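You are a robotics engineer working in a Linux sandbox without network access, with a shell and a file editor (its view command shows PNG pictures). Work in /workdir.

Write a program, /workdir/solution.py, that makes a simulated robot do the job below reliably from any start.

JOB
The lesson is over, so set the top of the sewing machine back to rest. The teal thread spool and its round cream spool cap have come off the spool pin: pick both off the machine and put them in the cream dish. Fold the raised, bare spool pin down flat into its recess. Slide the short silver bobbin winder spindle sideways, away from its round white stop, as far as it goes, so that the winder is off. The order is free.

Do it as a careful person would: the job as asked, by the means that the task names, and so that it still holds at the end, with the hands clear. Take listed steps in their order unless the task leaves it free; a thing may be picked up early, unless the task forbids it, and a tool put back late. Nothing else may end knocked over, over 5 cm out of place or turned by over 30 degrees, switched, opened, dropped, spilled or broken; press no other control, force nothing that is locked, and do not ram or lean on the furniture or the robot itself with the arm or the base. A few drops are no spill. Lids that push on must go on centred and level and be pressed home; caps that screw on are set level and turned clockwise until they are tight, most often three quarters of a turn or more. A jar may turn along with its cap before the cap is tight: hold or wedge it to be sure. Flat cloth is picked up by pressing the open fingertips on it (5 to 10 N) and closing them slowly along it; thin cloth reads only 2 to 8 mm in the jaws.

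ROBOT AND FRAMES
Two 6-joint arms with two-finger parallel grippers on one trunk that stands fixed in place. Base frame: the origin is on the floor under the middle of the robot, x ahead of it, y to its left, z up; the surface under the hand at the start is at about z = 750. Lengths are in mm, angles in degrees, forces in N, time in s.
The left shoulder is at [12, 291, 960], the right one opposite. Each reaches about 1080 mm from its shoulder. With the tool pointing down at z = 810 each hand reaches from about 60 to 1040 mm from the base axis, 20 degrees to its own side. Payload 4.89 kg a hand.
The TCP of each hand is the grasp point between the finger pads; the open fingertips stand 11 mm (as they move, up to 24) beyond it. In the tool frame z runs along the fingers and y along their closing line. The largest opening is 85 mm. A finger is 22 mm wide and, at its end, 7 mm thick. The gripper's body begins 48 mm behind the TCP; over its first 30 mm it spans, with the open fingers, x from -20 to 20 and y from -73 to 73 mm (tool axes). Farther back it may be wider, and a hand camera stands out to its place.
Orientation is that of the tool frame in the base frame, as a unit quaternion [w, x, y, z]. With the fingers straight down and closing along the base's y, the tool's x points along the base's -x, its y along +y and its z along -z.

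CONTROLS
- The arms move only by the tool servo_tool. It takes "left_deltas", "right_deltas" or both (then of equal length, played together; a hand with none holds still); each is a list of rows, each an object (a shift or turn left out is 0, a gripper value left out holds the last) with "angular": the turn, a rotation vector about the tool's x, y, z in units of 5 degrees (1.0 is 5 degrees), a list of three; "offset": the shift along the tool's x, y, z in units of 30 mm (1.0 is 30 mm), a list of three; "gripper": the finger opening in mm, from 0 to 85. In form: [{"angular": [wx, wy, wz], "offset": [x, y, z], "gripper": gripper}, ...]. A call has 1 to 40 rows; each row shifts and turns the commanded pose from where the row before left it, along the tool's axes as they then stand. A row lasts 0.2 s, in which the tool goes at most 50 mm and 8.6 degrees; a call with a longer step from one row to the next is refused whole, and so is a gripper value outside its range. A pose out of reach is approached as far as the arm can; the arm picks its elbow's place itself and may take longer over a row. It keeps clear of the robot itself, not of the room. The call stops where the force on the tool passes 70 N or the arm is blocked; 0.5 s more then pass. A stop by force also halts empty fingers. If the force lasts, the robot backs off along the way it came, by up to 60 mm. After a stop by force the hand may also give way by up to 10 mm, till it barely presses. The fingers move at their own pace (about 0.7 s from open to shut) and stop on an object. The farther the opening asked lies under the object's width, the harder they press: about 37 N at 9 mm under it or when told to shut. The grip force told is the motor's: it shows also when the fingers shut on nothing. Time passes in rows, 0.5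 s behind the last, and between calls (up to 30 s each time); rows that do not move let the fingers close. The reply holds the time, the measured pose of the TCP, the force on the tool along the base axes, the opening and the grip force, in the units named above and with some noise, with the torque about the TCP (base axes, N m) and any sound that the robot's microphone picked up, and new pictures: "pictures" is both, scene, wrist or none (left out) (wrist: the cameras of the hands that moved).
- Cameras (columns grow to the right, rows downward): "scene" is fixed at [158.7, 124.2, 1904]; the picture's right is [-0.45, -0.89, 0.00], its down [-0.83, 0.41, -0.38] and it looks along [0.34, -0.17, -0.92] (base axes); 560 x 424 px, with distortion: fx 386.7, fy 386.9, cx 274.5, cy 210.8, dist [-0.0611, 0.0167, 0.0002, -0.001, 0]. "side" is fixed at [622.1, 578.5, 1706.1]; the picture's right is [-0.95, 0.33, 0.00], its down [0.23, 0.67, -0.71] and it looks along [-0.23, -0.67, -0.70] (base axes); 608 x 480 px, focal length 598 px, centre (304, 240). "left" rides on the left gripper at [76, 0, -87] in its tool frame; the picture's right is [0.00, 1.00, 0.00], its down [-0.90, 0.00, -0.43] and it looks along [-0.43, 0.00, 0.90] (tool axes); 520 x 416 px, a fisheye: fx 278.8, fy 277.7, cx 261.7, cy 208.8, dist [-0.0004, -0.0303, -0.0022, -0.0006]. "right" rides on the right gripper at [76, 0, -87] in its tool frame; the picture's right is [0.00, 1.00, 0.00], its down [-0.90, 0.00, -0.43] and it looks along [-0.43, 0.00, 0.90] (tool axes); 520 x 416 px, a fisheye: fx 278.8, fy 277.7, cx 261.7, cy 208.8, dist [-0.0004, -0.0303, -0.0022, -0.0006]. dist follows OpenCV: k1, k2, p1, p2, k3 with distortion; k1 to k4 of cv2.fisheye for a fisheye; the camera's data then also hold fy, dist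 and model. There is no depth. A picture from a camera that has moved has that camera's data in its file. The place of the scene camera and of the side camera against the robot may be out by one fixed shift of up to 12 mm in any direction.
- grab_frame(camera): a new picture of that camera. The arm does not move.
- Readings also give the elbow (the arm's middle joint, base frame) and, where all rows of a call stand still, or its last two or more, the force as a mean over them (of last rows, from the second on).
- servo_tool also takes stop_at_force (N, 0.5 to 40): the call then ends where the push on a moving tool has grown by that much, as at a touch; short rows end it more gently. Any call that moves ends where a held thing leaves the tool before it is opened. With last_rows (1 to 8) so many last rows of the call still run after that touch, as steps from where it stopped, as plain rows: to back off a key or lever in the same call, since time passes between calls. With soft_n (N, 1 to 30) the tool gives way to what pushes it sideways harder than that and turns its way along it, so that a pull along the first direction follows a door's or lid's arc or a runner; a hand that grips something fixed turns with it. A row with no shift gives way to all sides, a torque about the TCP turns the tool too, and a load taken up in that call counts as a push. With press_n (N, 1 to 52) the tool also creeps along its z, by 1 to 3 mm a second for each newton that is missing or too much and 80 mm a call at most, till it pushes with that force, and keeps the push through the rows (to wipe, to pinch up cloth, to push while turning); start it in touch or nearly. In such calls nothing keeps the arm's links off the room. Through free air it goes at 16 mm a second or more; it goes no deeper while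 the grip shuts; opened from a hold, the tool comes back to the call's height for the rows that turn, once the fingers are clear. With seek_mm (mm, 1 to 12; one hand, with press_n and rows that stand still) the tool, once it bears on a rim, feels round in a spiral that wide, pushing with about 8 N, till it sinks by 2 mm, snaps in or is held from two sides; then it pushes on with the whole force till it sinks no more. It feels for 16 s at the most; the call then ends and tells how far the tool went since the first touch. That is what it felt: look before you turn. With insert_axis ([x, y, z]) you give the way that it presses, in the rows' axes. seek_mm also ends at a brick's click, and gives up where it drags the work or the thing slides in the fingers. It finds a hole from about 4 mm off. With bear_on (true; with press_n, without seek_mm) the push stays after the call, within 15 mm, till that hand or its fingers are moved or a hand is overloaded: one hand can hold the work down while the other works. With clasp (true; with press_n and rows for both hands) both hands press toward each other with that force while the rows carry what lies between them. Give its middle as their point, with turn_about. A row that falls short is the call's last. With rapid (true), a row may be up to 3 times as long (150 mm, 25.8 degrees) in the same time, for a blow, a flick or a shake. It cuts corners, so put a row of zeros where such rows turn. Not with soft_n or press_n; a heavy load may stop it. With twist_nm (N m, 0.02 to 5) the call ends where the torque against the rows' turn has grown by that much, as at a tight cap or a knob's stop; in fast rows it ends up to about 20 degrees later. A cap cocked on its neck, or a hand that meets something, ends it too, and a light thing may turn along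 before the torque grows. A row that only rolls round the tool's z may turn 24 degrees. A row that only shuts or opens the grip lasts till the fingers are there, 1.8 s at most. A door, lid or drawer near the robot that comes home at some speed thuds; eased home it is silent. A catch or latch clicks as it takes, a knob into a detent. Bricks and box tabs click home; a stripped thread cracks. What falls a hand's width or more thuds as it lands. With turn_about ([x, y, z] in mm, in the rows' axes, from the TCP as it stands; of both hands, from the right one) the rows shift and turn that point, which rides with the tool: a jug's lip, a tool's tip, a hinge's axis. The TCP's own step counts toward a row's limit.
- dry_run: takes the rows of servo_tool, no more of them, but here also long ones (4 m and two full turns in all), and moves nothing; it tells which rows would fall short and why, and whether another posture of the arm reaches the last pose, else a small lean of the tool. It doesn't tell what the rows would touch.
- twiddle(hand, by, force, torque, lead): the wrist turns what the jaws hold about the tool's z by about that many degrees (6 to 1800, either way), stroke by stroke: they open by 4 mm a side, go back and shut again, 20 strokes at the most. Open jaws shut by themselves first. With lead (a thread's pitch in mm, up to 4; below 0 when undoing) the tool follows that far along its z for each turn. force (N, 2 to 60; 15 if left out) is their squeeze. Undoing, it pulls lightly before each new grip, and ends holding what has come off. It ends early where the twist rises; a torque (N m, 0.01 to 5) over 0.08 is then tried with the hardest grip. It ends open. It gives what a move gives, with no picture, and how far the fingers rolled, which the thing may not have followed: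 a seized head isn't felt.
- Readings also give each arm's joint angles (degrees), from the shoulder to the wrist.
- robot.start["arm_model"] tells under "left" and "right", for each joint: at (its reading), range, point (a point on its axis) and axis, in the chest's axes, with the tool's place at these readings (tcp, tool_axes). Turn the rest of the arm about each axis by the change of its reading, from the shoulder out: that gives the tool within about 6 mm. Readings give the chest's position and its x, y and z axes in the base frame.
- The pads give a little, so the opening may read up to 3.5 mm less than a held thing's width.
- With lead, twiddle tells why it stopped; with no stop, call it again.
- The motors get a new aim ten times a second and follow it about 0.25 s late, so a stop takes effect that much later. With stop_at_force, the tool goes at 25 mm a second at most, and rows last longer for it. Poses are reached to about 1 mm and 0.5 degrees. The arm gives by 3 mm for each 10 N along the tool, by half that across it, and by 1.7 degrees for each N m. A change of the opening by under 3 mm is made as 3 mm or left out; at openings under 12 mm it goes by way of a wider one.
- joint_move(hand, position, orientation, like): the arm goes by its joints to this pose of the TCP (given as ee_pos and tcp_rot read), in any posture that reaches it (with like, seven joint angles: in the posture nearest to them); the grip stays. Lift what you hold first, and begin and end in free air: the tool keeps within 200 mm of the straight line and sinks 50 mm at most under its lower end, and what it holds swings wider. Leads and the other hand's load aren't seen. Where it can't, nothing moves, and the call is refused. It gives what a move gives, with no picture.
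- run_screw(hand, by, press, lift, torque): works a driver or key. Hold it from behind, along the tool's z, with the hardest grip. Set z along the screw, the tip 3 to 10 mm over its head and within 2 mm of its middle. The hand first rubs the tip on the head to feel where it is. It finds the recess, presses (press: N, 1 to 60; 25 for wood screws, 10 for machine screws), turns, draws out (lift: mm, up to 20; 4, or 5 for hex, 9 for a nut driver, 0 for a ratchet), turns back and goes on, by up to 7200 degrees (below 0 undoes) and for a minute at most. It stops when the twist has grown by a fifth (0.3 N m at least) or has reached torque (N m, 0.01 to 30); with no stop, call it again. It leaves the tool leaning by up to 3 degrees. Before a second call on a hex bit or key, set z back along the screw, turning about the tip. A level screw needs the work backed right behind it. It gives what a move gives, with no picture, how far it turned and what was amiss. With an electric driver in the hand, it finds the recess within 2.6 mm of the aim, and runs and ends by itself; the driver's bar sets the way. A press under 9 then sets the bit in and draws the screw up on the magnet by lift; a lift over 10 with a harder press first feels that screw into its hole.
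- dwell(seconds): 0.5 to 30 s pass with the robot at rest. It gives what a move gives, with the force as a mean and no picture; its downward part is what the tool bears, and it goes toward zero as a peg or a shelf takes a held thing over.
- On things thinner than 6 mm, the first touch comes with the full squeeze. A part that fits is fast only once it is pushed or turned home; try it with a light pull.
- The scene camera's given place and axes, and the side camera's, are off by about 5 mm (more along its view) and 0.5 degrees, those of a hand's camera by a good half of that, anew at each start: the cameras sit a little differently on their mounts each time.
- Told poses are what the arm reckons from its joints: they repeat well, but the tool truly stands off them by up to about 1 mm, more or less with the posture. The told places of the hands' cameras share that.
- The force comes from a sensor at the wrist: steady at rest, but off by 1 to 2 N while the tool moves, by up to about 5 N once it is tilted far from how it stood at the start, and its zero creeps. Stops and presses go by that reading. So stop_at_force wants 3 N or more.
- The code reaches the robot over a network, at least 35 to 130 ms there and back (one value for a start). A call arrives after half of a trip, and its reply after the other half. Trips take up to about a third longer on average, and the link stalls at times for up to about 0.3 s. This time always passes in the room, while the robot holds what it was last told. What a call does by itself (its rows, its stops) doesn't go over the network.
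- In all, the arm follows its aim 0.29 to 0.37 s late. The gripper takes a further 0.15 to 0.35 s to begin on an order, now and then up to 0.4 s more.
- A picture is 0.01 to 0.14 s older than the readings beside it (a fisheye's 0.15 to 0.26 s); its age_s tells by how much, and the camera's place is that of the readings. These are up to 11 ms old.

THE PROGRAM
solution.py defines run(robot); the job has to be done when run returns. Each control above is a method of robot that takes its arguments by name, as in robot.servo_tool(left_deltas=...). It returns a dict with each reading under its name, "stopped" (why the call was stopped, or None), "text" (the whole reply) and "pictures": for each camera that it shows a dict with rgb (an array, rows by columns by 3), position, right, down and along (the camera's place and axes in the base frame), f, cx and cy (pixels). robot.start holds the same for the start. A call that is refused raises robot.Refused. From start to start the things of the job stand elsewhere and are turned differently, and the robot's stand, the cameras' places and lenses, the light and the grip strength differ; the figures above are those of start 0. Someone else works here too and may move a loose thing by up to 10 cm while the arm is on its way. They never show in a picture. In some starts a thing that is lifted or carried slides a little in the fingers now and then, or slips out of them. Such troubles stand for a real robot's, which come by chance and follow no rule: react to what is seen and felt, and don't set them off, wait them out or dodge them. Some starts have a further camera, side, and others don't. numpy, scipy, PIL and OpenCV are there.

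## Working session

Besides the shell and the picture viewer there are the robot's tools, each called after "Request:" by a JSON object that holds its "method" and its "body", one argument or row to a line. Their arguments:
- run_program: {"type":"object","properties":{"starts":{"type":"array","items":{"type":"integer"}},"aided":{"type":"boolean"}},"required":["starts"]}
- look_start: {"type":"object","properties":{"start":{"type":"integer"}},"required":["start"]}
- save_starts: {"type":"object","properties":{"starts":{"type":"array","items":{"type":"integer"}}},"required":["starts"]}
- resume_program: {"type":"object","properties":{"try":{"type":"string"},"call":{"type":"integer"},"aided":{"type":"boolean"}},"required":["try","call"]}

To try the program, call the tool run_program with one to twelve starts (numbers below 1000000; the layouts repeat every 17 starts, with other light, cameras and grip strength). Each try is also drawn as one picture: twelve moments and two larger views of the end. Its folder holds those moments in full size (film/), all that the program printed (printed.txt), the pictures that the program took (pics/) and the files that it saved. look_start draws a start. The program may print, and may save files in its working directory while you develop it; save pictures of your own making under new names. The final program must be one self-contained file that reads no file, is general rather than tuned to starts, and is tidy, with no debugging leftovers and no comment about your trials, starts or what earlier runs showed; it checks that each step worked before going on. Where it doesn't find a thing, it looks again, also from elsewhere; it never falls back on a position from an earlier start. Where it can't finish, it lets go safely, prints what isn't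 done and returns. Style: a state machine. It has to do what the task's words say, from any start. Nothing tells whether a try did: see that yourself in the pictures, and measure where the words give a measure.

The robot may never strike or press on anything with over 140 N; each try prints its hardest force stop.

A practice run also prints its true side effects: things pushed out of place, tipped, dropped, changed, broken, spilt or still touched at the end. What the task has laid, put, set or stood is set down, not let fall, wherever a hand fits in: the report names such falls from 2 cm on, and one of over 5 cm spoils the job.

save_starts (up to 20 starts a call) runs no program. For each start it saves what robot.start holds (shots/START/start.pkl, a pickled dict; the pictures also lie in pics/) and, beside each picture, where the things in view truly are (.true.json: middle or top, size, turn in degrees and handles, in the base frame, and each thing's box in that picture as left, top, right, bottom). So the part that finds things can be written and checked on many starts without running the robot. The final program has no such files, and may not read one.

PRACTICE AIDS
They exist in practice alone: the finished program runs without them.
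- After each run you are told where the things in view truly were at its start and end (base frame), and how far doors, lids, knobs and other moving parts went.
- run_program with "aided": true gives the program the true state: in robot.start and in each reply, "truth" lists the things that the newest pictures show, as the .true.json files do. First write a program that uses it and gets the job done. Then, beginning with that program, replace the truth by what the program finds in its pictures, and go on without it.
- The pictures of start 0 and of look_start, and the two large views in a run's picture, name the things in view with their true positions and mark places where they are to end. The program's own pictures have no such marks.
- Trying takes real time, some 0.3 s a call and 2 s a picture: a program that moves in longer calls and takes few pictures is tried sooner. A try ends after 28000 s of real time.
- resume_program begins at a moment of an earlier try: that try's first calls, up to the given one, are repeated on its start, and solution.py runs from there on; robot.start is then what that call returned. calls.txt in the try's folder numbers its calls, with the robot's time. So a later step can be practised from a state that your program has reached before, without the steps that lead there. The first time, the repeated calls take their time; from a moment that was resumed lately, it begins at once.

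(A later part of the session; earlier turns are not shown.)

Request:
{"method": "run_program", "body": {
  "starts": [590685,32476,936420,518925,864682,277639,723210,57952]
}}

```text
start 590685: the program ran to its end; ended at 441 s after 327 calls; force stops 0; side effects: spool teal was dropped, not set down; thread spool was let fall 9 cm into its place; picture: runs/024_start590685/film.png
truly, at the start (base frame, mm): spool cap middle [678.0, 79.0, 1025.0], turned 90.0 degrees; button dish middle [477.0, 179.0, 767.0], turned 77.0 degrees; thread spool middle [676.0, 21.0, 1031.0], turned 180.0 degrees; spool pin middle [678.0, -5.0, 1080.0], turned to 80.0 degrees (shut 0.0, open 80.0); thread tension dial middle [608.0, 155.0, 1020.0], turned to 41.1 degrees (shut 0.0, open 110.0); winder spindle middle [644.0, -69.0, 1054.0], turned to 0.0 degrees (shut 0.0, open 360.0); needle position dial middle [608.0, 68.0, 1020.0], turned to 24.0 degrees (shut 0.0, open 48.0); stitch width dial middle [609.0, -42.0, 1020.0], turned to -0.0 degrees (shut 0.0, open 88.0); stitch length dial middle [581.0, -40.0, 984.0], turned to 100.0 degrees (shut 0.0, open 200.0)
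truly, at the end (base frame, mm): spool cap middle [497.0, 179.0, 764.0], turned 83.0 degrees; button dish middle [477.0, 179.0, 767.0], turned 76.0 degrees; thread spool middle [467.0, 149.0, 782.0], turned 87.0 degrees; spool pin middle [679.0, 27.0, 1042.0], turned to -0.0 degrees (shut 0.0, open 80.0); bobbin winder middle [644.0, -62.0, 1045.0], slid to 0.0 (shut 0.0, open 7.0); needle position dial middle [609.0, 68.0, 1020.0], turned to 24.0 degrees (shut 0.0, open 48.0); winder spindle middle [644.0, -62.0, 1054.0], turned to 2.3 degrees (shut 0.0, open 360.0); stitch width dial middle [609.0, -43.0, 1020.0], turned to -0.0 degrees (shut 0.0, open 88.0); thread tension dial middle [608.0, 155.0, 1020.0], turned to 41.1 degrees (shut 0.0, open 110.0); carrying handle middle [691.0, 58.0, 1040.0], turned to -0.0 degrees (shut 0.0, open 90.0); thread take-up lever middle [591.0, 201.0, 1022.0], slid to 0.2 (shut 0.0, open 34.0); stitch length dial middle [581.0, -40.0, 984.0], turned to 100.0 degrees (shut 0.0, open 200.0); reverse lever middle [582.0, -23.0, 910.0], slid to -0.0 (shut 0.0, open 20.0); handwheel middle [655.0, -153.0, 987.0], turned to 0.0 degrees (shut 0.0, open 360.0); stitch selector dial middle [581.0, -71.0, 904.0], turned to 60.0 degrees (shut 0.0, open 180.0); sewing machine middle [650.0, 50.0, 902.0], turned -90.0 degrees
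truly, parts that move: spool pin turns from 0 (shut) to 80 (open) degrees: 80 at the start, -0 to 80 on the way, -0 at the end; thread tension dial turns from 0 (shut) to 110 (open) degrees: 41.1 at the start, 41.1 to 41.1 on the way, 41.1 at the end; winder spindle turns from 0 (shut) to 360 (open) degrees: 0 at the start, 0 to 2.4 on the way, 2.3 at the end; needle position dial turns from 0 (shut) to 48 (open) degrees: 24 at the start, 24 to 24 on the way, 24 at the end; stitch width dial turns from 0 (shut) to 88 (open) degrees: -0 at the start, -0 to -0 on the way, -0 at the end; stitch length dial turns from 0 (shut) to 200 (open) degrees: 100 at the start, 100 to 100 on the way, 100 at the end; carrying handle turns from 0 (shut) to 90 (open) degrees: -0 at the start, -0 to -0 on the way, -0 at the end; handwheel turns from 0 (shut) to 360 (open) degrees: -0 at the start, -0 to -0 on the way, 0 at the end
PLACE: stopped in row 3 (left hand): the held thing left the tool; the commanded pose is now the measured one
Not done: put the thread spool in the dish.

start 32476: the program ran to its end; ended at 240 s after 167 calls; force stops 0; side effects: none; picture: runs/024_start32476/film.png
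truly, at the start (base frame, mm): spool cap middle [678.0, 29.0, 1025.0], turned 90.0 degrees; button dish middle [459.0, 43.0, 767.0], turned 65.0 degrees; thread spool middle [675.0, -29.0, 1031.0], turned 180.0 degrees; spool pin middle [678.0, -55.0, 1080.0], turned to 80.0 degrees (shut 0.0, open 80.0); thread tension dial middle [608.0, 105.0, 1020.0], turned to 41.1 degrees (shut 0.0, open 110.0); needle position dial middle [608.0, 18.0, 1020.0], turned to 24.0 degrees (shut 0.0, open 48.0); winder spindle middle [644.0, -119.0, 1054.0], turned to 0.0 degrees (shut 0.0, open 360.0); stitch width dial middle [609.0, -92.0, 1020.0], turned to -0.0 degrees (shut 0.0, open 88.0); carrying handle middle [691.0, 8.0, 1040.0], turned to -0.0 degrees (shut 0.0, open 90.0); stitch length dial middle [581.0, -90.0, 984.0], turned to 100.0 degrees (shut 0.0, open 200.0)
truly, at the end (base frame, mm): spool cap middle [480.0, 43.0, 764.0], turned 95.0 degrees; button dish middle [459.0, 43.0, 767.0], turned 65.0 degrees; thread spool middle [445.0, 44.0, 770.0], turned 0.0 degrees; spool pin middle [678.0, -23.0, 1042.0], turned to -0.0 degrees (shut 0.0, open 80.0); bobbin winder middle [644.0, -112.0, 1045.0], slid to 0.0 (shut 0.0, open 7.0); needle position dial middle [608.0, 18.0, 1020.0], turned to 24.0 degrees (shut 0.0, open 48.0); winder spindle middle [644.0, -112.0, 1054.0], turned to 0.8 degrees (shut 0.0, open 360.0); stitch width dial middle [609.0, -92.0, 1020.0], turned to -0.0 degrees (shut 0.0, open 88.0); thread tension dial middle [608.0, 105.0, 1020.0], turned to 41.1 degrees (shut 0.0, open 110.0); carrying handle middle [691.0, 8.0, 1040.0], turned to -0.0 degrees (shut 0.0, open 90.0); stitch length dial middle [581.0, -90.0, 984.0], turned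 to 100.0 degrees (shut 0.0, open 200.0); thread take-up lever middle [591.0, 151.0, 1022.0], slid to 0.2 (shut 0.0, open 34.0); reverse lever middle [582.0, -73.0, 910.0], slid to -0.0 (shut 0.0, open 20.0); handwheel middle [655.0, -203.0, 987.0], turned to -0.0 degrees (shut 0.0, open 360.0); stitch selector dial middle [581.0, -121.0, 904.0], turned to 60.0 degrees (shut 0.0, open 180.0); sewing machine middle [650.0, 0.0, 902.0], turned -90.0 degrees
truly, parts that move: spool pin turns from 0 (shut) to 80 (open) degrees: 80 at the start, -0 to 80 on the way, -0 at the end; thread tension dial turns from 0 (shut) to 110 (open) degrees: 41.1 at the start, 41.1 to 41.1 on the way, 41.1 at the end; needle position dial turns from 0 (shut) to 48 (open) degrees: 24 at the start, 24 to 24 on the way, 24 at the end; winder spindle turns from 0 (shut) to 360 (open) degrees: 0 at the start, 0 to 0.8 on the way, 0.8 at the end; stitch width dial turns from 0 (shut) to 88 (open) degrees: -0 at the start, -0 to -0 on the way, -0 at the end; carrying handle turns from 0 (shut) to 90 (open) degrees: -0 at the start, -0 to -0 on the way, -0 at the end; stitch length dial turns from 0 (shut) to 200 (open) degrees: 100 at the start, 100 to 100 on the way, 100 at the end; reverse lever slides from 0 (shut) to 20 (open) mm: -0 at the start, -0 to -0 on the way, -0 at the end
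All done.

start 936420: the program ran to its end; ended at 237 s after 168 calls; force stops 0; side effects: none; picture: runs/024_start936420/film.png
truly, at the start (base frame, mm): spool cap middle [678.0, 79.0, 1025.0], turned 90.0 degrees; button dish middle [478.0, 83.0, 767.0], turned -92.0 degrees; thread spool middle [676.0, 21.0, 1031.0], turned 180.0 degrees; spool pin middle [678.0, -5.0, 1080.0], turned to 80.0 degrees (shut 0.0, open 80.0); winder spindle middle [644.0, -69.0, 1054.0], turned to 0.0 degrees (shut 0.0, open 360.0); stitch width dial middle [609.0, -43.0, 1020.0], turned to -0.0 degrees (shut 0.0, open 88.0); thread tension dial middle [608.0, 155.0, 1020.0], turned to 41.1 degrees (shut 0.0, open 110.0); stitch length dial middle [581.0, -40.0, 984.0], turned to 100.0 degrees (shut 0.0, open 200.0); needle position dial middle [608.0, 68.0, 1020.0], turned to 24.0 degrees (shut 0.0, open 48.0); handwheel middle [654.0, -153.0, 987.0], turned to -0.0 degrees (shut 0.0, open 360.0); carrying handle middle [691.0, 57.0, 1040.0], turned to -0.0 degrees (shut 0.0, open 90.0); stitch selector dial middle [581.0, -71.0, 904.0], turned to 60.0 degrees (shut 0.0, open 180.0); reverse lever middle [582.0, -23.0, 910.0], slid to -0.0 (shut 0.0, open 20.0)
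truly, at the end (base frame, mm): spool cap middle [497.0, 84.0, 764.0], turned 93.0 degrees; button dish middle [478.0, 83.0, 767.0], turned -92.0 degrees; thread spool middle [462.0, 83.0, 770.0], turned -1.0 degrees; spool pin middle [678.0, 27.0, 1042.0], turned to -0.0 degrees (shut 0.0, open 80.0); bobbin winder middle [644.0, -63.0, 1045.0], slid to 0.0 (shut 0.0, open 7.0); needle position dial middle [608.0, 68.0, 1020.0], turned to 24.0 degrees (shut 0.0, open 48.0); winder spindle middle [644.0, -63.0, 1054.0], turned to 0.9 degrees (shut 0.0, open 360.0); stitch width dial middle [609.0, -43.0, 1020.0], turned to -0.0 degrees (shut 0.0, open 88.0); thread tension dial middle [608.0, 155.0, 1020.0], turned to 41.1 degrees (shut 0.0, open 110.0); carrying handle middle [691.0, 57.0, 1040.0], turned to -0.0 degrees (shut 0.0, open 90.0); stitch length dial middle [581.0, -40.0, 984.0], turned to 100.0 degrees (shut 0.0, open 200.0); thread take-up lever middle [591.0, 201.0, 1022.0], slid to 0.2 (shut 0.0, open 34.0); reverse lever middle [582.0, -23.0, 910.0], slid to -0.0 (shut 0.0, open 20.0); handwheel middle [655.0, -153.0, 987.0], turned to -0.0 degrees (shut 0.0, open 360.0); stitch selector dial middle [581.0, -71.0, 904.0], turned to 60.0 degrees (shut 0.0, open 180.0); sewing machine middle [650.0, 50.0, 902.0], turned -90.0 degrees
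truly, parts that move: spool pin turns from 0 (shut) to 80 (open) degrees: 80 at the start, -0 to 80 on the way, -0 at the end; winder spindle turns from 0 (shut) to 360 (open) degrees: 0 at the start, 0 to 0.9 on the way, 0.9 at the end; stitch width dial turns from 0 (shut) to 88 (open) degrees: -0 at the start, -0 to -0 on the way, -0 at the end; thread tension dial turns from 0 (shut) to 110 (open) degrees: 41.1 at the start, 41.1 to 41.1 on the way, 41.1 at the end; stitch length dial turns from 0 (shut) to 200 (open) degrees: 100 at the start, 100 to 100 on the way, 100 at the end; needle position dial turns from 0 (shut) to 48 (open) degrees: 24 at the start, 24 to 24 on the way, 24 at the end; handwheel turns from 0 (shut) to 360 (open) degrees: -0 at the start, -0 to -0 on the way, -0 at the end; carrying handle turns from 0 (shut) to 90 (open) degrees: -0 at the start, -0 to -0 on the way, -0 at the end
All done.

start 518925: the program ran to its end; ended at 251 s after 167 calls; force stops 0; side effects: none; picture: runs/024_start518925/film.png
truly, at the start (base frame, mm): spool cap middle [628.0, 79.0, 1025.0], turned 90.0 degrees; button dish middle [394.0, 108.0, 767.0], turned 24.0 degrees; thread spool middle [626.0, 21.0, 1030.0], turned 180.0 degrees; spool pin middle [628.0, -5.0, 1080.0], turned to 80.0 degrees (shut 0.0, open 80.0); thread tension dial middle [558.0, 155.0, 1020.0], turned to 41.1 degrees (shut 0.0, open 110.0); winder spindle middle [594.0, -69.0, 1054.0], turned to 0.0 degrees (shut 0.0, open 360.0); stitch width dial middle [559.0, -43.0, 1020.0], turned to -0.0 degrees (shut 0.0, open 88.0); needle position dial middle [558.0, 68.0, 1020.0], turned to 24.0 degrees (shut 0.0, open 48.0); stitch length dial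 middle [531.0, -40.0, 984.0], turned to 100.0 degrees (shut 0.0, open 200.0); handwheel middle [604.0, -153.0, 987.0], turned to -0.0 degrees (shut 0.0, open 360.0); carrying handle middle [641.0, 57.0, 1040.0], turned to -0.0 degrees (shut 0.0, open 90.0); stitch selector dial middle [531.0, -71.0, 904.0], turned to 60.0 degrees (shut 0.0, open 180.0); reverse lever middle [532.0, -23.0, 910.0], slid to -0.0 (shut 0.0, open 20.0)
truly, at the end (base frame, mm): spool cap middle [414.0, 110.0, 764.0], turned 101.0 degrees; button dish middle [394.0, 109.0, 767.0], turned 25.0 degrees; thread spool middle [379.0, 108.0, 770.0], turned -179.0 degrees; spool pin middle [628.0, 27.0, 1042.0], turned to -0.0 degrees (shut 0.0, open 80.0); bobbin winder middle [594.0, -62.0, 1045.0], slid to 0.0 (shut 0.0, open 7.0); needle position dial middle [558.0, 68.0, 1020.0], turned to 24.0 degrees (shut 0.0, open 48.0); winder spindle middle [594.0, -62.0, 1054.0], turned to 0.7 degrees (shut 0.0, open 360.0); stitch width dial middle [559.0, -43.0, 1020.0], turned to -0.0 degrees (shut 0.0, open 88.0); thread tension dial middle [558.0, 155.0, 1020.0], turned to 41.1 degrees (shut 0.0, open 110.0); carrying handle middle [641.0, 57.0, 1040.0], turned to -0.0 degrees (shut 0.0, open 90.0); stitch length dial middle [531.0, -40.0, 984.0], turned to 100.0 degrees (shut 0.0, open 200.0); thread take-up lever middle [541.0, 201.0, 1022.0], slid to 0.2 (shut 0.0, open 34.0); reverse lever middle [532.0, -23.0, 910.0], slid to -0.0 (shut 0.0, open 20.0); handwheel middle [605.0, -153.0, 987.0], turned to -0.0 degrees (shut 0.0, open 360.0); stitch selector dial middle [531.0, -71.0, 904.0], turned to 60.0 degrees (shut 0.0, open 180.0); sewing machine middle [600.0, 50.0, 902.0], turned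 -90.0 degrees
truly, parts that move: spool pin turns from 0 (shut) to 80 (open) degrees: 80 at the start, -0 to 80 on the way, -0 at the end; thread tension dial turns from 0 (shut) to 110 (open) degrees: 41.1 at the start, 41.1 to 41.1 on the way, 41.1 at the end; winder spindle turns from 0 (shut) to 360 (open) degrees: 0 at the start, 0 to 0.8 on the way, 0.7 at the end; stitch width dial turns from 0 (shut) to 88 (open) degrees: -0 at the start, -0 to -0 on the way, -0 at the end; needle position dial turns from 0 (shut) to 48 (open) degrees: 24 at the start, 24 to 24 on the way, 24 at the end; stitch length dial turns from 0 (shut) to 200 (open) degrees: 100 at the start, 100 to 100 on the way, 100 at the end; handwheel turns from 0 (shut) to 360 (open) degrees: -0 at the start, -0 to -0 on the way, -0 at the end; carrying handle turns from 0 (shut) to 90 (open) degrees: -0 at the start, -0 to -0 on the way, -0 at the end
All done.

start 864682: the program ran to its end; ended at 245 s after 166 calls; force stops 0; side effects: none; picture: runs/024_start864682/film.png
truly, at the start (base frame, mm): spool cap middle [678.0, 79.0, 1025.0], turned 90.0 degrees; button dish middle [480.0, 191.0, 767.0], turned 93.0 degrees; thread spool middle [676.0, 21.0, 1030.0], turned 180.0 degrees; spool pin middle [678.0, -5.0, 1080.0], turned to 80.0 degrees (shut 0.0, open 80.0); winder spindle middle [644.0, -69.0, 1054.0], turned to 0.0 degrees (shut 0.0, open 360.0); thread tension dial middle [608.0, 155.0, 1020.0], turned to 41.1 degrees (shut 0.0, open 110.0); stitch width dial middle [609.0, -43.0, 1020.0], turned to -0.0 degrees (shut 0.0, open 88.0); stitch length dial middle [581.0, -40.0, 984.0], turned to 100.0 degrees (shut 0.0, open 200.0); needle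 position dial middle [608.0, 68.0, 1020.0], turned to 24.0 degrees (shut 0.0, open 48.0); handwheel middle [654.0, -153.0, 987.0], turned to -0.0 degrees (shut 0.0, open 360.0)
truly, at the end (base frame, mm): spool cap middle [499.0, 191.0, 764.0], turned 101.0 degrees; button dish middle [480.0, 191.0, 767.0], turned 93.0 degrees; thread spool middle [466.0, 193.0, 769.0], turned 179.0 degrees; spool pin middle [679.0, 27.0, 1042.0], turned to -0.0 degrees (shut 0.0, open 80.0); bobbin winder middle [644.0, -63.0, 1045.0], slid to 0.0 (shut 0.0, open 7.0); needle position dial middle [609.0, 68.0, 1020.0], turned to 24.0 degrees (shut 0.0, open 48.0); winder spindle middle [644.0, -63.0, 1054.0], turned to 2.9 degrees (shut 0.0, open 360.0); stitch width dial middle [609.0, -43.0, 1020.0], turned to -0.0 degrees (shut 0.0, open 88.0); thread tension dial middle [608.0, 155.0, 1020.0], turned to 41.1 degrees (shut 0.0, open 110.0); carrying handle middle [691.0, 57.0, 1040.0], turned to -0.0 degrees (shut 0.0, open 90.0); stitch length dial middle [581.0, -40.0, 984.0], turned to 100.0 degrees (shut 0.0, open 200.0); thread take-up lever middle [591.0, 201.0, 1022.0], slid to 0.2 (shut 0.0, open 34.0); reverse lever middle [582.0, -23.0, 910.0], slid to -0.0 (shut 0.0, open 20.0); handwheel middle [655.0, -153.0, 987.0], turned to -0.0 degrees (shut 0.0, open 360.0); stitch selector dial middle [581.0, -71.0, 904.0], turned to 60.0 degrees (shut 0.0, open 180.0); sewing machine middle [651.0, 50.0, 902.0], turned -90.0 degrees
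truly, parts that move: spool pin turns from 0 (shut) to 80 (open) degrees: 80 at the start, -0 to 80 on the way, -0 at the end; winder spindle turns from 0 (shut) to 360 (open) degrees: 0 at the start, 0 to 2.9 on the way, 2.9 at the end; thread tension dial turns from 0 (shut) to 110 (open) degrees: 41.1 at the start, 41.1 to 41.1 on the way, 41.1 at the end; stitch width dial turns from 0 (shut) to 88 (open) degrees: -0 at the start, -0 to -0 on the way, -0 at the end; stitch length dial turns from 0 (shut) to 200 (open) degrees: 100 at the start, 100 to 100 on the way, 100 at the end; needle position dial turns from 0 (shut) to 48 (open) degrees: 24 at the start, 24 to 24 on the way, 24 at the end; handwheel turns from 0 (shut) to 360 (open) degrees: -0 at the start, -0 to -0 on the way, -0 at the end; carrying handle turns from 0 (shut) to 90 (open) degrees: -0 at the start, -0 to -0 on the way, -0 at the end
All done.

start 277639: the program ran to its end; ended at 250 s after 167 calls; force stops 0; side effects: none; picture: runs/024_start277639/film.png
truly, at the start (base frame, mm): spool cap middle [678.0, 29.0, 1025.0], turned 90.0 degrees; button dish middle [479.0, -56.0, 767.0], turned 101.0 degrees; thread spool middle [676.0, -29.0, 1030.0], turned 180.0 degrees; spool pin middle [678.0, -55.0, 1080.0], turned to 80.0 degrees (shut 0.0, open 80.0); thread tension dial middle [608.0, 105.0, 1020.0], turned to 41.1 degrees (shut 0.0, open 110.0); winder spindle middle [644.0, -119.0, 1054.0], turned to 0.0 degrees (shut 0.0, open 360.0); stitch width dial middle [609.0, -93.0, 1020.0], turned to -0.0 degrees (shut 0.0, open 88.0); needle position dial middle [608.0, 18.0, 1020.0], turned to 24.0 degrees (shut 0.0, open 48.0); stitch length dial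 middle [581.0, -90.0, 984.0], turned to 100.0 degrees (shut 0.0, open 200.0)
truly, at the end (base frame, mm): spool cap middle [498.0, -55.0, 764.0], turned 95.0 degrees; button dish middle [479.0, -56.0, 767.0], turned 102.0 degrees; thread spool middle [464.0, -55.0, 769.0], turned 0.0 degrees; spool pin middle [678.0, -23.0, 1042.0], turned to -0.0 degrees (shut 0.0, open 80.0); bobbin winder middle [644.0, -113.0, 1045.0], slid to 0.0 (shut 0.0, open 7.0); needle position dial middle [609.0, 18.0, 1020.0], turned to 24.0 degrees (shut 0.0, open 48.0); winder spindle middle [644.0, -113.0, 1054.0], turned to 2.2 degrees (shut 0.0, open 360.0); stitch width dial middle [609.0, -93.0, 1020.0], turned to -0.0 degrees (shut 0.0, open 88.0); thread tension dial middle [608.0, 105.0, 1020.0], turned to 41.1 degrees (shut 0.0, open 110.0); carrying handle middle [691.0, 7.0, 1040.0], turned to -0.0 degrees (shut 0.0, open 90.0); stitch length dial middle [581.0, -90.0, 984.0], turned to 100.0 degrees (shut 0.0, open 200.0); thread take-up lever middle [591.0, 151.0, 1022.0], slid to 0.2 (shut 0.0, open 34.0); reverse lever middle [582.0, -73.0, 910.0], slid to -0.0 (shut 0.0, open 20.0); handwheel middle [655.0, -203.0, 987.0], turned to -0.0 degrees (shut 0.0, open 360.0); stitch selector dial middle [581.0, -121.0, 904.0], turned to 60.0 degrees (shut 0.0, open 180.0); sewing machine middle [650.0, 0.0, 902.0], turned -90.0 degrees
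truly, parts that move: spool pin turns from 0 (shut) to 80 (open) degrees: 80 at the start, -0 to 80 on the way, -0 at the end; thread tension dial turns from 0 (shut) to 110 (open) degrees: 41.1 at the start, 41.1 to 41.1 on the way, 41.1 at the end; winder spindle turns from 0 (shut) to 360 (open) degrees: 0 at the start, 0 to 2.2 on the way, 2.2 at the end; stitch width dial turns from 0 (shut) to 88 (open) degrees: -0 at the start, -0 to -0 on the way, -0 at the end; needle position dial turns from 0 (shut) to 48 (open) degrees: 24 at the start, 24 to 24 on the way, 24 at the end; stitch length dial turns from 0 (shut) to 200 (open) degrees: 100 at the start, 100 to 100 on the way, 100 at the end; carrying handle turns from 0 (shut) to 90 (open) degrees: -0 at the start, -0 to -0 on the way, -0 at the end; reverse lever slides from 0 (shut) to 20 (open) mm: -0 at the start, -0 to -0 on the way, -0 at the end
All done.

start 723210: the program ran to its end; ended at 233 s after 164 calls; force stops 0; side effects: none; picture: runs/024_start723210/film.png
truly, at the start (base frame, mm): spool cap middle [628.0, 79.0, 1025.0], turned 90.0 degrees; button dish middle [404.0, -2.0, 767.0], turned -124.0 degrees; thread spool middle [626.0, 21.0, 1030.0], turned 180.0 degrees; spool pin middle [628.0, -5.0, 1080.0], turned to 80.0 degrees (shut 0.0, open 80.0); bobbin winder middle [594.0, -69.0, 1045.0], slid to 7.0 (shut 0.0, open 7.0); winder spindle middle [594.0, -69.0, 1054.0], turned to 0.0 degrees (shut 0.0, open 360.0); stitch width dial middle [559.0, -43.0, 1020.0], turned to -0.0 degrees (shut 0.0, open 88.0); stitch length dial middle [531.0, -40.0, 984.0], turned to 100.0 degrees (shut 0.0, open 200.0); handwheel middle [604.0, -153.0, 987.0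], turned to -0.0 degrees (shut 0.0, open 360.0); thread tension dial middle [558.0, 155.0, 1020.0], turned to 41.1 degrees (shut 0.0, open 110.0); needle position dial middle [558.0, 68.0, 1020.0], turned to 24.0 degrees (shut 0.0, open 48.0); carrying handle middle [641.0, 57.0, 1040.0], turned to -0.0 degrees (shut 0.0, open 90.0); stitch selector dial middle [531.0, -71.0, 904.0], turned to 60.0 degrees (shut 0.0, open 180.0); reverse lever middle [532.0, -23.0, 910.0], slid to -0.0 (shut 0.0, open 20.0)
truly, at the end (base frame, mm): spool cap middle [425.0, -2.0, 764.0], turned 95.0 degrees; button dish middle [404.0, -2.0, 767.0], turned -124.0 degrees; thread spool middle [388.0, -3.0, 770.0], turned 1.0 degrees; spool pin middle [628.0, 27.0, 1042.0], turned to -0.0 degrees (shut 0.0, open 80.0); bobbin winder middle [594.0, -62.0, 1045.0], slid to 0.0 (shut 0.0, open 7.0); needle position dial middle [558.0, 68.0, 1020.0], turned to 24.0 degrees (shut 0.0, open 48.0); winder spindle middle [594.0, -62.0, 1054.0], turned to 0.3 degrees (shut 0.0, open 360.0); stitch width dial middle [559.0, -43.0, 1020.0], turned to -0.0 degrees (shut 0.0, open 88.0); thread tension dial middle [558.0, 155.0, 1020.0], turned to 41.1 degrees (shut 0.0, open 110.0); carrying handle middle [641.0, 57.0, 1040.0], turned to -0.0 degrees (shut 0.0, open 90.0); stitch length dial middle [531.0, -40.0, 984.0], turned to 100.0 degrees (shut 0.0, open 200.0); thread take-up lever middle [541.0, 201.0, 1022.0], slid to 0.2 (shut 0.0, open 34.0); reverse lever middle [532.0, -23.0, 910.0], slid to -0.0 (shut 0.0, open 20.0); handwheel middle [604.0, -153.0, 987.0], turned to 0.0 degrees (shut 0.0, open 360.0); stitch selector dial middle [531.0, -71.0, 904.0], turned to 60.0 degrees (shut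 0.0, open 180.0); sewing machine middle [600.0, 50.0, 902.0], turned -90.0 degrees
truly, parts that move: spool pin turns from 0 (shut) to 80 (open) degrees: 80 at the start, -0 to 80 on the way, -0 at the end; bobbin winder slides from 0 (shut) to 7 (open) mm: 7 at the start, -0 to 7 on the way, 0 at the end; winder spindle turns from 0 (shut) to 360 (open) degrees: 0 at the start, 0 to 0.3 on the way, 0.3 at the end; stitch width dial turns from 0 (shut) to 88 (open) degrees: -0 at the start, -0 to -0 on the way, -0 at the end; stitch length dial turns from 0 (shut) to 200 (open) degrees: 100 at the start, 100 to 100 on the way, 100 at the end; handwheel turns from 0 (shut) to 360 (open) degrees: -0 at the start, -0 to -0 on the way, 0 at the end; thread tension dial turns from 0 (shut) to 110 (open) degrees: 41.1 at the start, 41.1 to 41.1 on the way, 41.1 at the end; needle position dial turns from 0 (shut) to 48 (open) degrees: 24 at the start, 24 to 24 on the way, 24 at the end
All done.

start 57952: the program ran to its end; ended at 242 s after 168 calls; force stops 0; side effects: none; picture: runs/024_start57952/film.png
truly, at the start (base frame, mm): spool cap middle [678.0, 129.0, 1025.0], turned 90.0 degrees; button dish middle [451.0, -24.0, 767.0], turned 55.0 degrees; thread spool middle [676.0, 71.0, 1030.0], turned 180.0 degrees; spool pin middle [678.0, 45.0, 1080.0], turned to 80.0 degrees (shut 0.0, open 80.0); winder spindle middle [644.0, -19.0, 1054.0], turned to 0.0 degrees (shut 0.0, open 360.0); needle position dial middle [608.0, 118.0, 1020.0], turned to 24.0 degrees (shut 0.0, open 48.0); thread tension dial middle [608.0, 205.0, 1020.0], turned to 41.1 degrees (shut 0.0, open 110.0); stitch width dial middle [609.0, 8.0, 1020.0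], turned to -0.0 degrees (shut 0.0, open 88.0); stitch length dial middle [581.0, 10.0, 984.0], turned to 100.0 degrees (shut 0.0, open 200.0); carrying handle middle [691.0, 108.0, 1040.0], turned to -0.0 degrees (shut 0.0, open 90.0); handwheel middle [654.0, -103.0, 987.0], turned to -0.0 degrees (shut 0.0, open 360.0)
truly, at the end (base frame, mm): spool cap middle [473.0, -27.0, 764.0], turned 94.0 degrees; button dish middle [451.0, -25.0, 767.0], turned 54.0 degrees; thread spool middle [438.0, -26.0, 770.0], turned -1.0 degrees; spool pin middle [678.0, 77.0, 1042.0], turned to -0.0 degrees (shut 0.0, open 80.0); bobbin winder middle [644.0, -12.0, 1045.0], slid to 0.0 (shut 0.0, open 7.0); needle position dial middle [609.0, 118.0, 1020.0], turned to 24.0 degrees (shut 0.0, open 48.0); winder spindle middle [644.0, -12.0, 1054.0], turned to 1.3 degrees (shut 0.0, open 360.0); stitch width dial middle [609.0, 7.0, 1020.0], turned to -0.0 degrees (shut 0.0, open 88.0); thread tension dial middle [608.0, 205.0, 1020.0], turned to 41.1 degrees (shut 0.0, open 110.0); carrying handle middle [691.0, 108.0, 1040.0], turned to -0.0 degrees (shut 0.0, open 90.0); stitch length dial middle [581.0, 10.0, 984.0], turned to 100.0 degrees (shut 0.0, open 200.0); thread take-up lever middle [591.0, 251.0, 1022.0], slid to 0.2 (shut 0.0, open 34.0); reverse lever middle [582.0, 27.0, 910.0], slid to -0.0 (shut 0.0, open 20.0); handwheel middle [655.0, -103.0, 987.0], turned to -0.0 degrees (shut 0.0, open 360.0); stitch selector dial middle [581.0, -21.0, 904.0], turned to 60.0 degrees (shut 0.0, open 180.0); sewing machine middle [650.0, 100.0, 902.0], turned -90.0 degrees
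truly, parts that move: spool pin turns from 0 (shut) to 80 (open) degrees: 80 at the start, -0 to 80 on the way, -0 at the end; winder spindle turns from 0 (shut) to 360 (open) degrees: 0 at the start, 0 to 1.4 on the way, 1.3 at the end; needle position dial turns from 0 (shut) to 48 (open) degrees: 24 at the start, 24 to 24 on the way, 24 at the end; thread tension dial turns from 0 (shut) to 110 (open) degrees: 41.1 at the start, 41.1 to 41.1 on the way, 41.1 at the end; stitch width dial turns from 0 (shut) to 88 (open) degrees: -0 at the start, -0 to -0 on the way, -0 at the end; stitch length dial turns from 0 (shut) to 200 (open) degrees: 100 at the start, 100 to 100 on the way, 100 at the end; carrying handle turns from 0 (shut) to 90 (open) degrees: -0 at the start, -0 to -0 on the way, -0 at the end; handwheel turns from 0 (shut) to 360 (open) degrees: -0 at the start, -0 to -0 on the way, -0 at the end
All done.
```

```bash
cd /workdir; md5sum solution.py final_candidate_1.py; ls runs/024_start590685 runs/024_start590685/pics runs/024_start590685/film; cat runs/024_start590685/printed.txt; cat runs/024_start590685/calls.txt | cut -c1-220
```

```text
c2f5e7e31b33e57ec3ab252c984d919e  solution.py
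c2f5e7e31b33e57ec3ab252c984d919e  final_candidate_1.py
runs/024_start590685:
calls.txt
film
film.png
pics
printed.txt
solution.py

runs/024_start590685/film:
00_0s.png
01_23s.png
02_50s.png
03_74s.png
04_98s.png
05_126s.png
06_149s.png
07_185s.png
08_231s.png
09_286s.png
10_360s.png
11_441s.png

runs/024_start590685/pics:
000_left.json
000_left.png
000_right.json
000_right.png
000_scene.json
000_scene.png
000_side.json
000_side.png
006_left.json
006_left.png
009_left.json
009_left.png
013_left.json
013_left.png
017_left.json
017_left.png
030_left.json
030_left.png
033_left.json
033_left.png
048_left.json
048_left.png
051_left.json
051_left.png
065_left.json
065_left.png
074_left.json
074_left.png
078_left.json
078_left.png
081_left.json
081_left.png
085_left.json
085_left.png
090_left.json
090_left.png
093_left.json
093_left.png
099_left.json
099_left.png
103_left.json
103_left.png
108_left.json
108_left.png
112_left.json
112_left.png
115_left.json
115_left.png
121_left.json
121_left.png
124_left.json
124_left.png
128_left.json
128_left.png
131_left.json
131_left.png
137_left.json
137_left.png
140_left.json
140_left.png
145_left.json
145_left.png
148_left.json
148_left.png
151_left.json
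151_left.png
155_left.json
155_left.png
158_left.json
158_left.png
161_left.json
161_left.png
165_left.json
165_left.png
168_left.json
168_left.png
172_left.json
172_left.png
176_left.json
176_left.png
179_left.json
179_left.png
185_left.json
185_left.png
188_left.json
188_left.png
200_left.json
200_left.png
203_left.json
203_left.png
215_left.json
215_left.png
218_left.json
218_left.png
229_left.json
229_left.png
232_left.json
232_left.png
236_left.json
236_left.png
250_left.json
250_left.png
253_left.json
253_left.png
268_left.json
268_left.png
272_left.json
272_left.png
276_left.json
276_left.png
281_left.json
281_left.png
284_left.json
284_left.png
288_left.json
288_left.png
292_left.json
292_left.png
295_left.json
295_left.png
299_left.json
299_left.png
302_left.json
302_left.png
305_left.json
305_left.png
308_left.json
308_left.png
314_left.json
314_left.png
317_left.json
317_left.png
320_left.json
320_left.png
323_left.json
323_left.png
326_left.json
326_left.png
330_left.json
330_left.png
333_left.json
333_left.png
336_left.json
336_left.png
339_left.json
339_left.png
343_left.json
343_left.png
346_left.json
346_left.png
349_left.json
349_left.png
353_left.json
353_left.png
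356_left.json
356_left.png
359_left.json
359_left.png
362_left.json
362_left.png
366_left.json
366_left.png
368_left.json
368_left.png
PLACE: stopped in row 3 (left hand): the held thing left the tool; the commanded pose is now the measured one
Not done: put the thread spool in the dish.
1 2.4 s servo_tool
2 4.9 s servo_tool
3 5.9 s servo_tool
4 7.0 s servo_tool
5 7.1 s grab_frame
6 9.5 s servo_tool
7 10.6 s servo_tool
8 10.7 s grab_frame
9 12.2 s servo_tool
10 13.2 s servo_tool
11 13.4 s grab_frame
12 16.6 s servo_tool
13 17.7 s servo_tool
14 17.8 s grab_frame
15 20.2 s servo_tool
16 23.4 s servo_tool
17 27.1 s servo_tool
18 30.5 s servo_tool
19 31.7 s servo_tool
20 33.2 s servo_tool
21 34.6 s servo_tool
22 36.5 s servo_tool
23 37.5 s servo_tool
24 37.6 s grab_frame
25 39.0 s servo_tool
26 40.0 s servo_tool
27 40.1 s grab_frame
28 42.4 s servo_tool
29 45.6 s servo_tool
30 47.3 s servo_tool
31 49.8 s servo_tool
32 53.7 s servo_tool
33 54.9 s servo_tool
34 56.2 s servo_tool
35 59.4 s servo_tool
36 61.7 s servo_tool
37 62.7 s servo_tool
38 62.8 s grab_frame
39 64.3 s servo_tool
40 65.4 s servo_tool
41 65.5 s grab_frame
42 67.5 s servo_tool
43 68.9 s servo_tool
44 70.6 s servo_tool
45 74.0 s servo_tool
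46 75.0 s servo_tool
47 77.4 s servo_tool
48 78.8 s servo_tool
49 80.9 s servo_tool
50 83.3 s servo_tool
51 84.4 s servo_tool
52 84.5 s grab_frame
53 86.1 s servo_tool
54 87.2 s servo_tool
55 88.8 s servo_tool
56 91.7 s servo_tool
57 94.0 s servo_tool
58 95.1 s servo_tool
59 95.2 s grab_frame
60 97.5 s servo_tool
61 98.6 s servo_tool
62 98.7 s grab_frame
63 100.2 s servo_tool
64 101.2 s servo_tool
65 101.3 s grab_frame
66 104.7 s servo_tool
67 105.7 s servo_tool
68 105.9 s grab_frame
69 109.5 s servo_tool
70 111.9 s servo_tool
71 113.0 s servo_tool
72 113.1 s grab_frame
73 114.7 s servo_tool
74 115.7 s servo_tool
75 115.9 s grab_frame
76 118.5 s servo_tool
77 119.5 s servo_tool
78 122.0 s servo_tool
79 123.0 s servo_tool
80 123.2 s grab_frame
81 124.6 s servo_tool
82 125.7 s servo_tool
83 125.8 s grab_frame
84 127.9 s servo_tool
85 130.1 s servo_tool
86 131.2 s servo_tool
87 132.2 s servo_tool
88 132.4 s grab_frame
89 134.0 s servo_tool
90 135.0 s servo_tool
91 135.1 s grab_frame
92 136.7 s servo_tool
93 137.8 s servo_tool
94 137.9 s grab_frame
95 140.3 s servo_tool
96 142.2 s servo_tool
97 143.2 s servo_tool
98 144.3 s servo_tool
99 144.4 s grab_frame
100 145.7 s servo_tool
101 146.7 s servo_tool
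102 146.8 s grab_frame
103 148.7 s servo_tool
104 149.8 s servo_tool
105 149.9 s grab_frame
106 151.0 s servo_tool
107 152.0 s servo_tool
108 152.1 s grab_frame
109 154.0 s servo_tool
110 156.5 s servo_tool
111 157.5 s servo_tool
112 158.6 s servo_tool
113 158.7 s grab_frame
114 160.2 s servo_tool
115 161.3 s servo_tool
116 161.4 s grab_frame
117 164.3 s servo_tool
118 165.3 s servo_tool
119 166.3 s servo_tool
120 166.5 s grab_frame
121 168.0 s servo_tool
122 169.1 s servo_tool
123 169.2 s grab_frame
124 171.7 s servo_tool
125 172.8 s servo_tool
126 172.9 s grab_frame
127 174.5 s servo_tool
128 175.6 s servo_tool
129 175.7 s grab_frame
130 178.3 s servo_tool
131 179.3 s servo_tool
132 179.5 s grab_frame
133 181.1 s servo_tool
134 182.1 s servo_tool
135 182.3 s grab_frame
136 184.9 s servo_tool
137 185.9 s servo_tool
138 186.0 s grab_frame
139 187.6 s servo_tool
140 188.6 s servo_tool
141 188.7 s grab_frame
142 191.3 s servo_tool
143 192.3 s servo_tool
144 193.4 s servo_tool
145 193.5 s grab_frame
146 194.9 s servo_tool
147 195.9 s servo_tool
148 196.1 s grab_frame
149 197.9 s servo_tool
150 198.9 s servo_tool
151 199.1 s grab_frame
152 201.6 s servo_tool
153 202.7 s servo_tool
154 205.7 s servo_tool
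155 206.8 s servo_tool
156 206.9 s grab_frame
157 208.8 s servo_tool
158 209.8 s servo_tool
159 210.0 s grab_frame
160 213.0 s servo_tool
161 216.2 s servo_tool
162 217.8 s servo_tool
163 220.2 s servo_tool
164 224.1 s servo_tool
165 225.4 s servo_tool
166 228.6 s servo_tool
167 230.7 s servo_tool
168 231.7 s servo_tool
169 231.8 s grab_frame
170 233.3 s servo_tool
171 234.3 s servo_tool
172 234.5 s grab_frame
173 237.7 s servo_tool
174 239.2 s servo_tool
175 240.8 s servo_tool
176 244.3 s servo_tool
177 245.7 s servo_tool
178 247.2 s servo_tool
179 248.2 s servo_tool
180 250.2 s servo_tool
181 252.7 s servo_tool
182 253.7 s servo_tool
183 253.9 s grab_frame
184 255.4 s servo_tool
185 256.5 s servo_tool
186 256.6 s grab_frame
187 257.7 s servo_tool
188 258.8 s servo_tool
189 263.8 s servo_tool
190 265.7 s servo_tool
191 267.5 s servo_tool
192 269.0 s servo_tool
193 270.6 s servo_tool
194 271.7 s servo_tool
195 271.8 s grab_frame
196 273.5 s servo_tool
197 274.5 s servo_tool
198 274.7 s grab_frame
199 277.3 s servo_tool
200 279.7 s servo_tool
201 280.8 s servo_tool
202 280.9 s grab_frame
203 283.0 s servo_tool
204 284.0 s servo_tool
205 285.3 s servo_tool
206 286.3 s servo_tool
207 294.1 s servo_tool
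208 296.8 s servo_tool
209 298.1 s servo_tool
210 299.3 s servo_tool
211 300.6 s servo_tool
212 302.6 s servo_tool
213 303.6 s servo_tool
214 303.8 s grab_frame
215 304.9 s servo_tool
216 305.9 s servo_tool
217 306.0 s grab_frame
218 307.9 s servo_tool
219 308.9 s servo_tool
220 312.2 s servo_tool
221 313.6 s servo_tool
222 316.1 s servo_tool
223 317.5 s servo_tool
224 323.8 s servo_tool
225 325.2 s servo_tool
226 326.5 s servo_tool
227 327.7 s servo_tool
228 331.0 s servo_tool
229 332.8 s servo_tool
230 333.9 s servo_tool
231 334.0 s grab_frame
232 336.3 s servo_tool
233 338.9 s servo_tool
234 340.0 s servo_tool
235 340.1 s grab_frame
236 341.7 s servo_tool
237 342.8 s servo_tool
238 342.9 s grab_frame
239 345.5 s servo_tool
240 346.6 s servo_tool
241 349.0 s servo_tool
242 350.1 s servo_tool
243 350.2 s grab_frame
244 351.7 s servo_tool
245 352.7 s servo_tool
246 352.9 s grab_frame
247 354.9 s servo_tool
248 357.2 s servo_tool
249 358.2 s servo_tool
250 358.4 s grab_frame
251 360.1 s servo_tool
252 361.2 s servo_tool
253 361.3 s grab_frame
254 363.1 s servo_tool
255 364.1 s servo_tool
256 364.3 s grab_frame
257 366.8 s servo_tool
258 368.6 s servo_tool
259 369.6 s servo_tool
260 369.8 s grab_frame
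261 371.0 s servo_tool
262 372.1 s servo_tool
263 372.2 s grab_frame
264 374.1 s servo_tool
265 375.2 s servo_tool
266 375.3 s grab_frame
267 376.4 s servo_tool
268 377.4 s servo_tool
269 377.6 s grab_frame
270 379.4 s servo_tool
271 380.5 s servo_tool
272 382.9 s servo_tool
273 384.0 s servo_tool
274 384.1 s grab_frame
275 385.7 s servo_tool
276 386.7 s servo_tool
277 386.9 s grab_frame
278 389.5 s servo_tool
279 390.5 s servo_tool
280 390.6 s grab_frame
281 392.2 s servo_tool
282 393.2 s servo_tool
283 393.4 s grab_frame
284 395.9 s servo_tool
285 397.0 s servo_tool
286 397.1 s grab_frame
287 398.7 s servo_tool
288 399.8 s servo_tool
289 399.9 s grab_frame
290 402.5 s servo_tool
291 403.5 s servo_tool
292 403.7 s grab_frame
293 405.3 s servo_tool
294 406.3 s servo_tool
295 406.4 s grab_frame
296 407.9 s servo_tool
297 408.9 s servo_tool
298 409.1 s grab_frame
299 411.9 s servo_tool
300 412.9 s servo_tool
301 413.9 s servo_tool
302 414.1 s grab_frame
303 415.6 s servo_tool
304 416.6 s servo_tool
305 416.8 s grab_frame
306 419.3 s servo_tool
307 420.4 s servo_tool
308 420.5 s grab_frame
309 421.9 s servo_tool
310 422.9 s servo_tool
311 423.1 s grab_frame
312 424.9 s servo_tool
313 426.0 s servo_tool
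314 426.1 s grab_frame
315 428.1 s servo_tool
316 429.1 s servo_tool
317 429.3 s grab_frame
318 430.9 s servo_tool
319 431.9 s servo_tool
320 432.1 s grab_frame
321 434.7 s servo_tool
322 437.1 s servo_tool
323 438.2 s servo_tool
324 438.3 s grab_frame
325 439.4 s servo_tool
326 439.5 s grab_frame
327 441.4 s servo_tool
```

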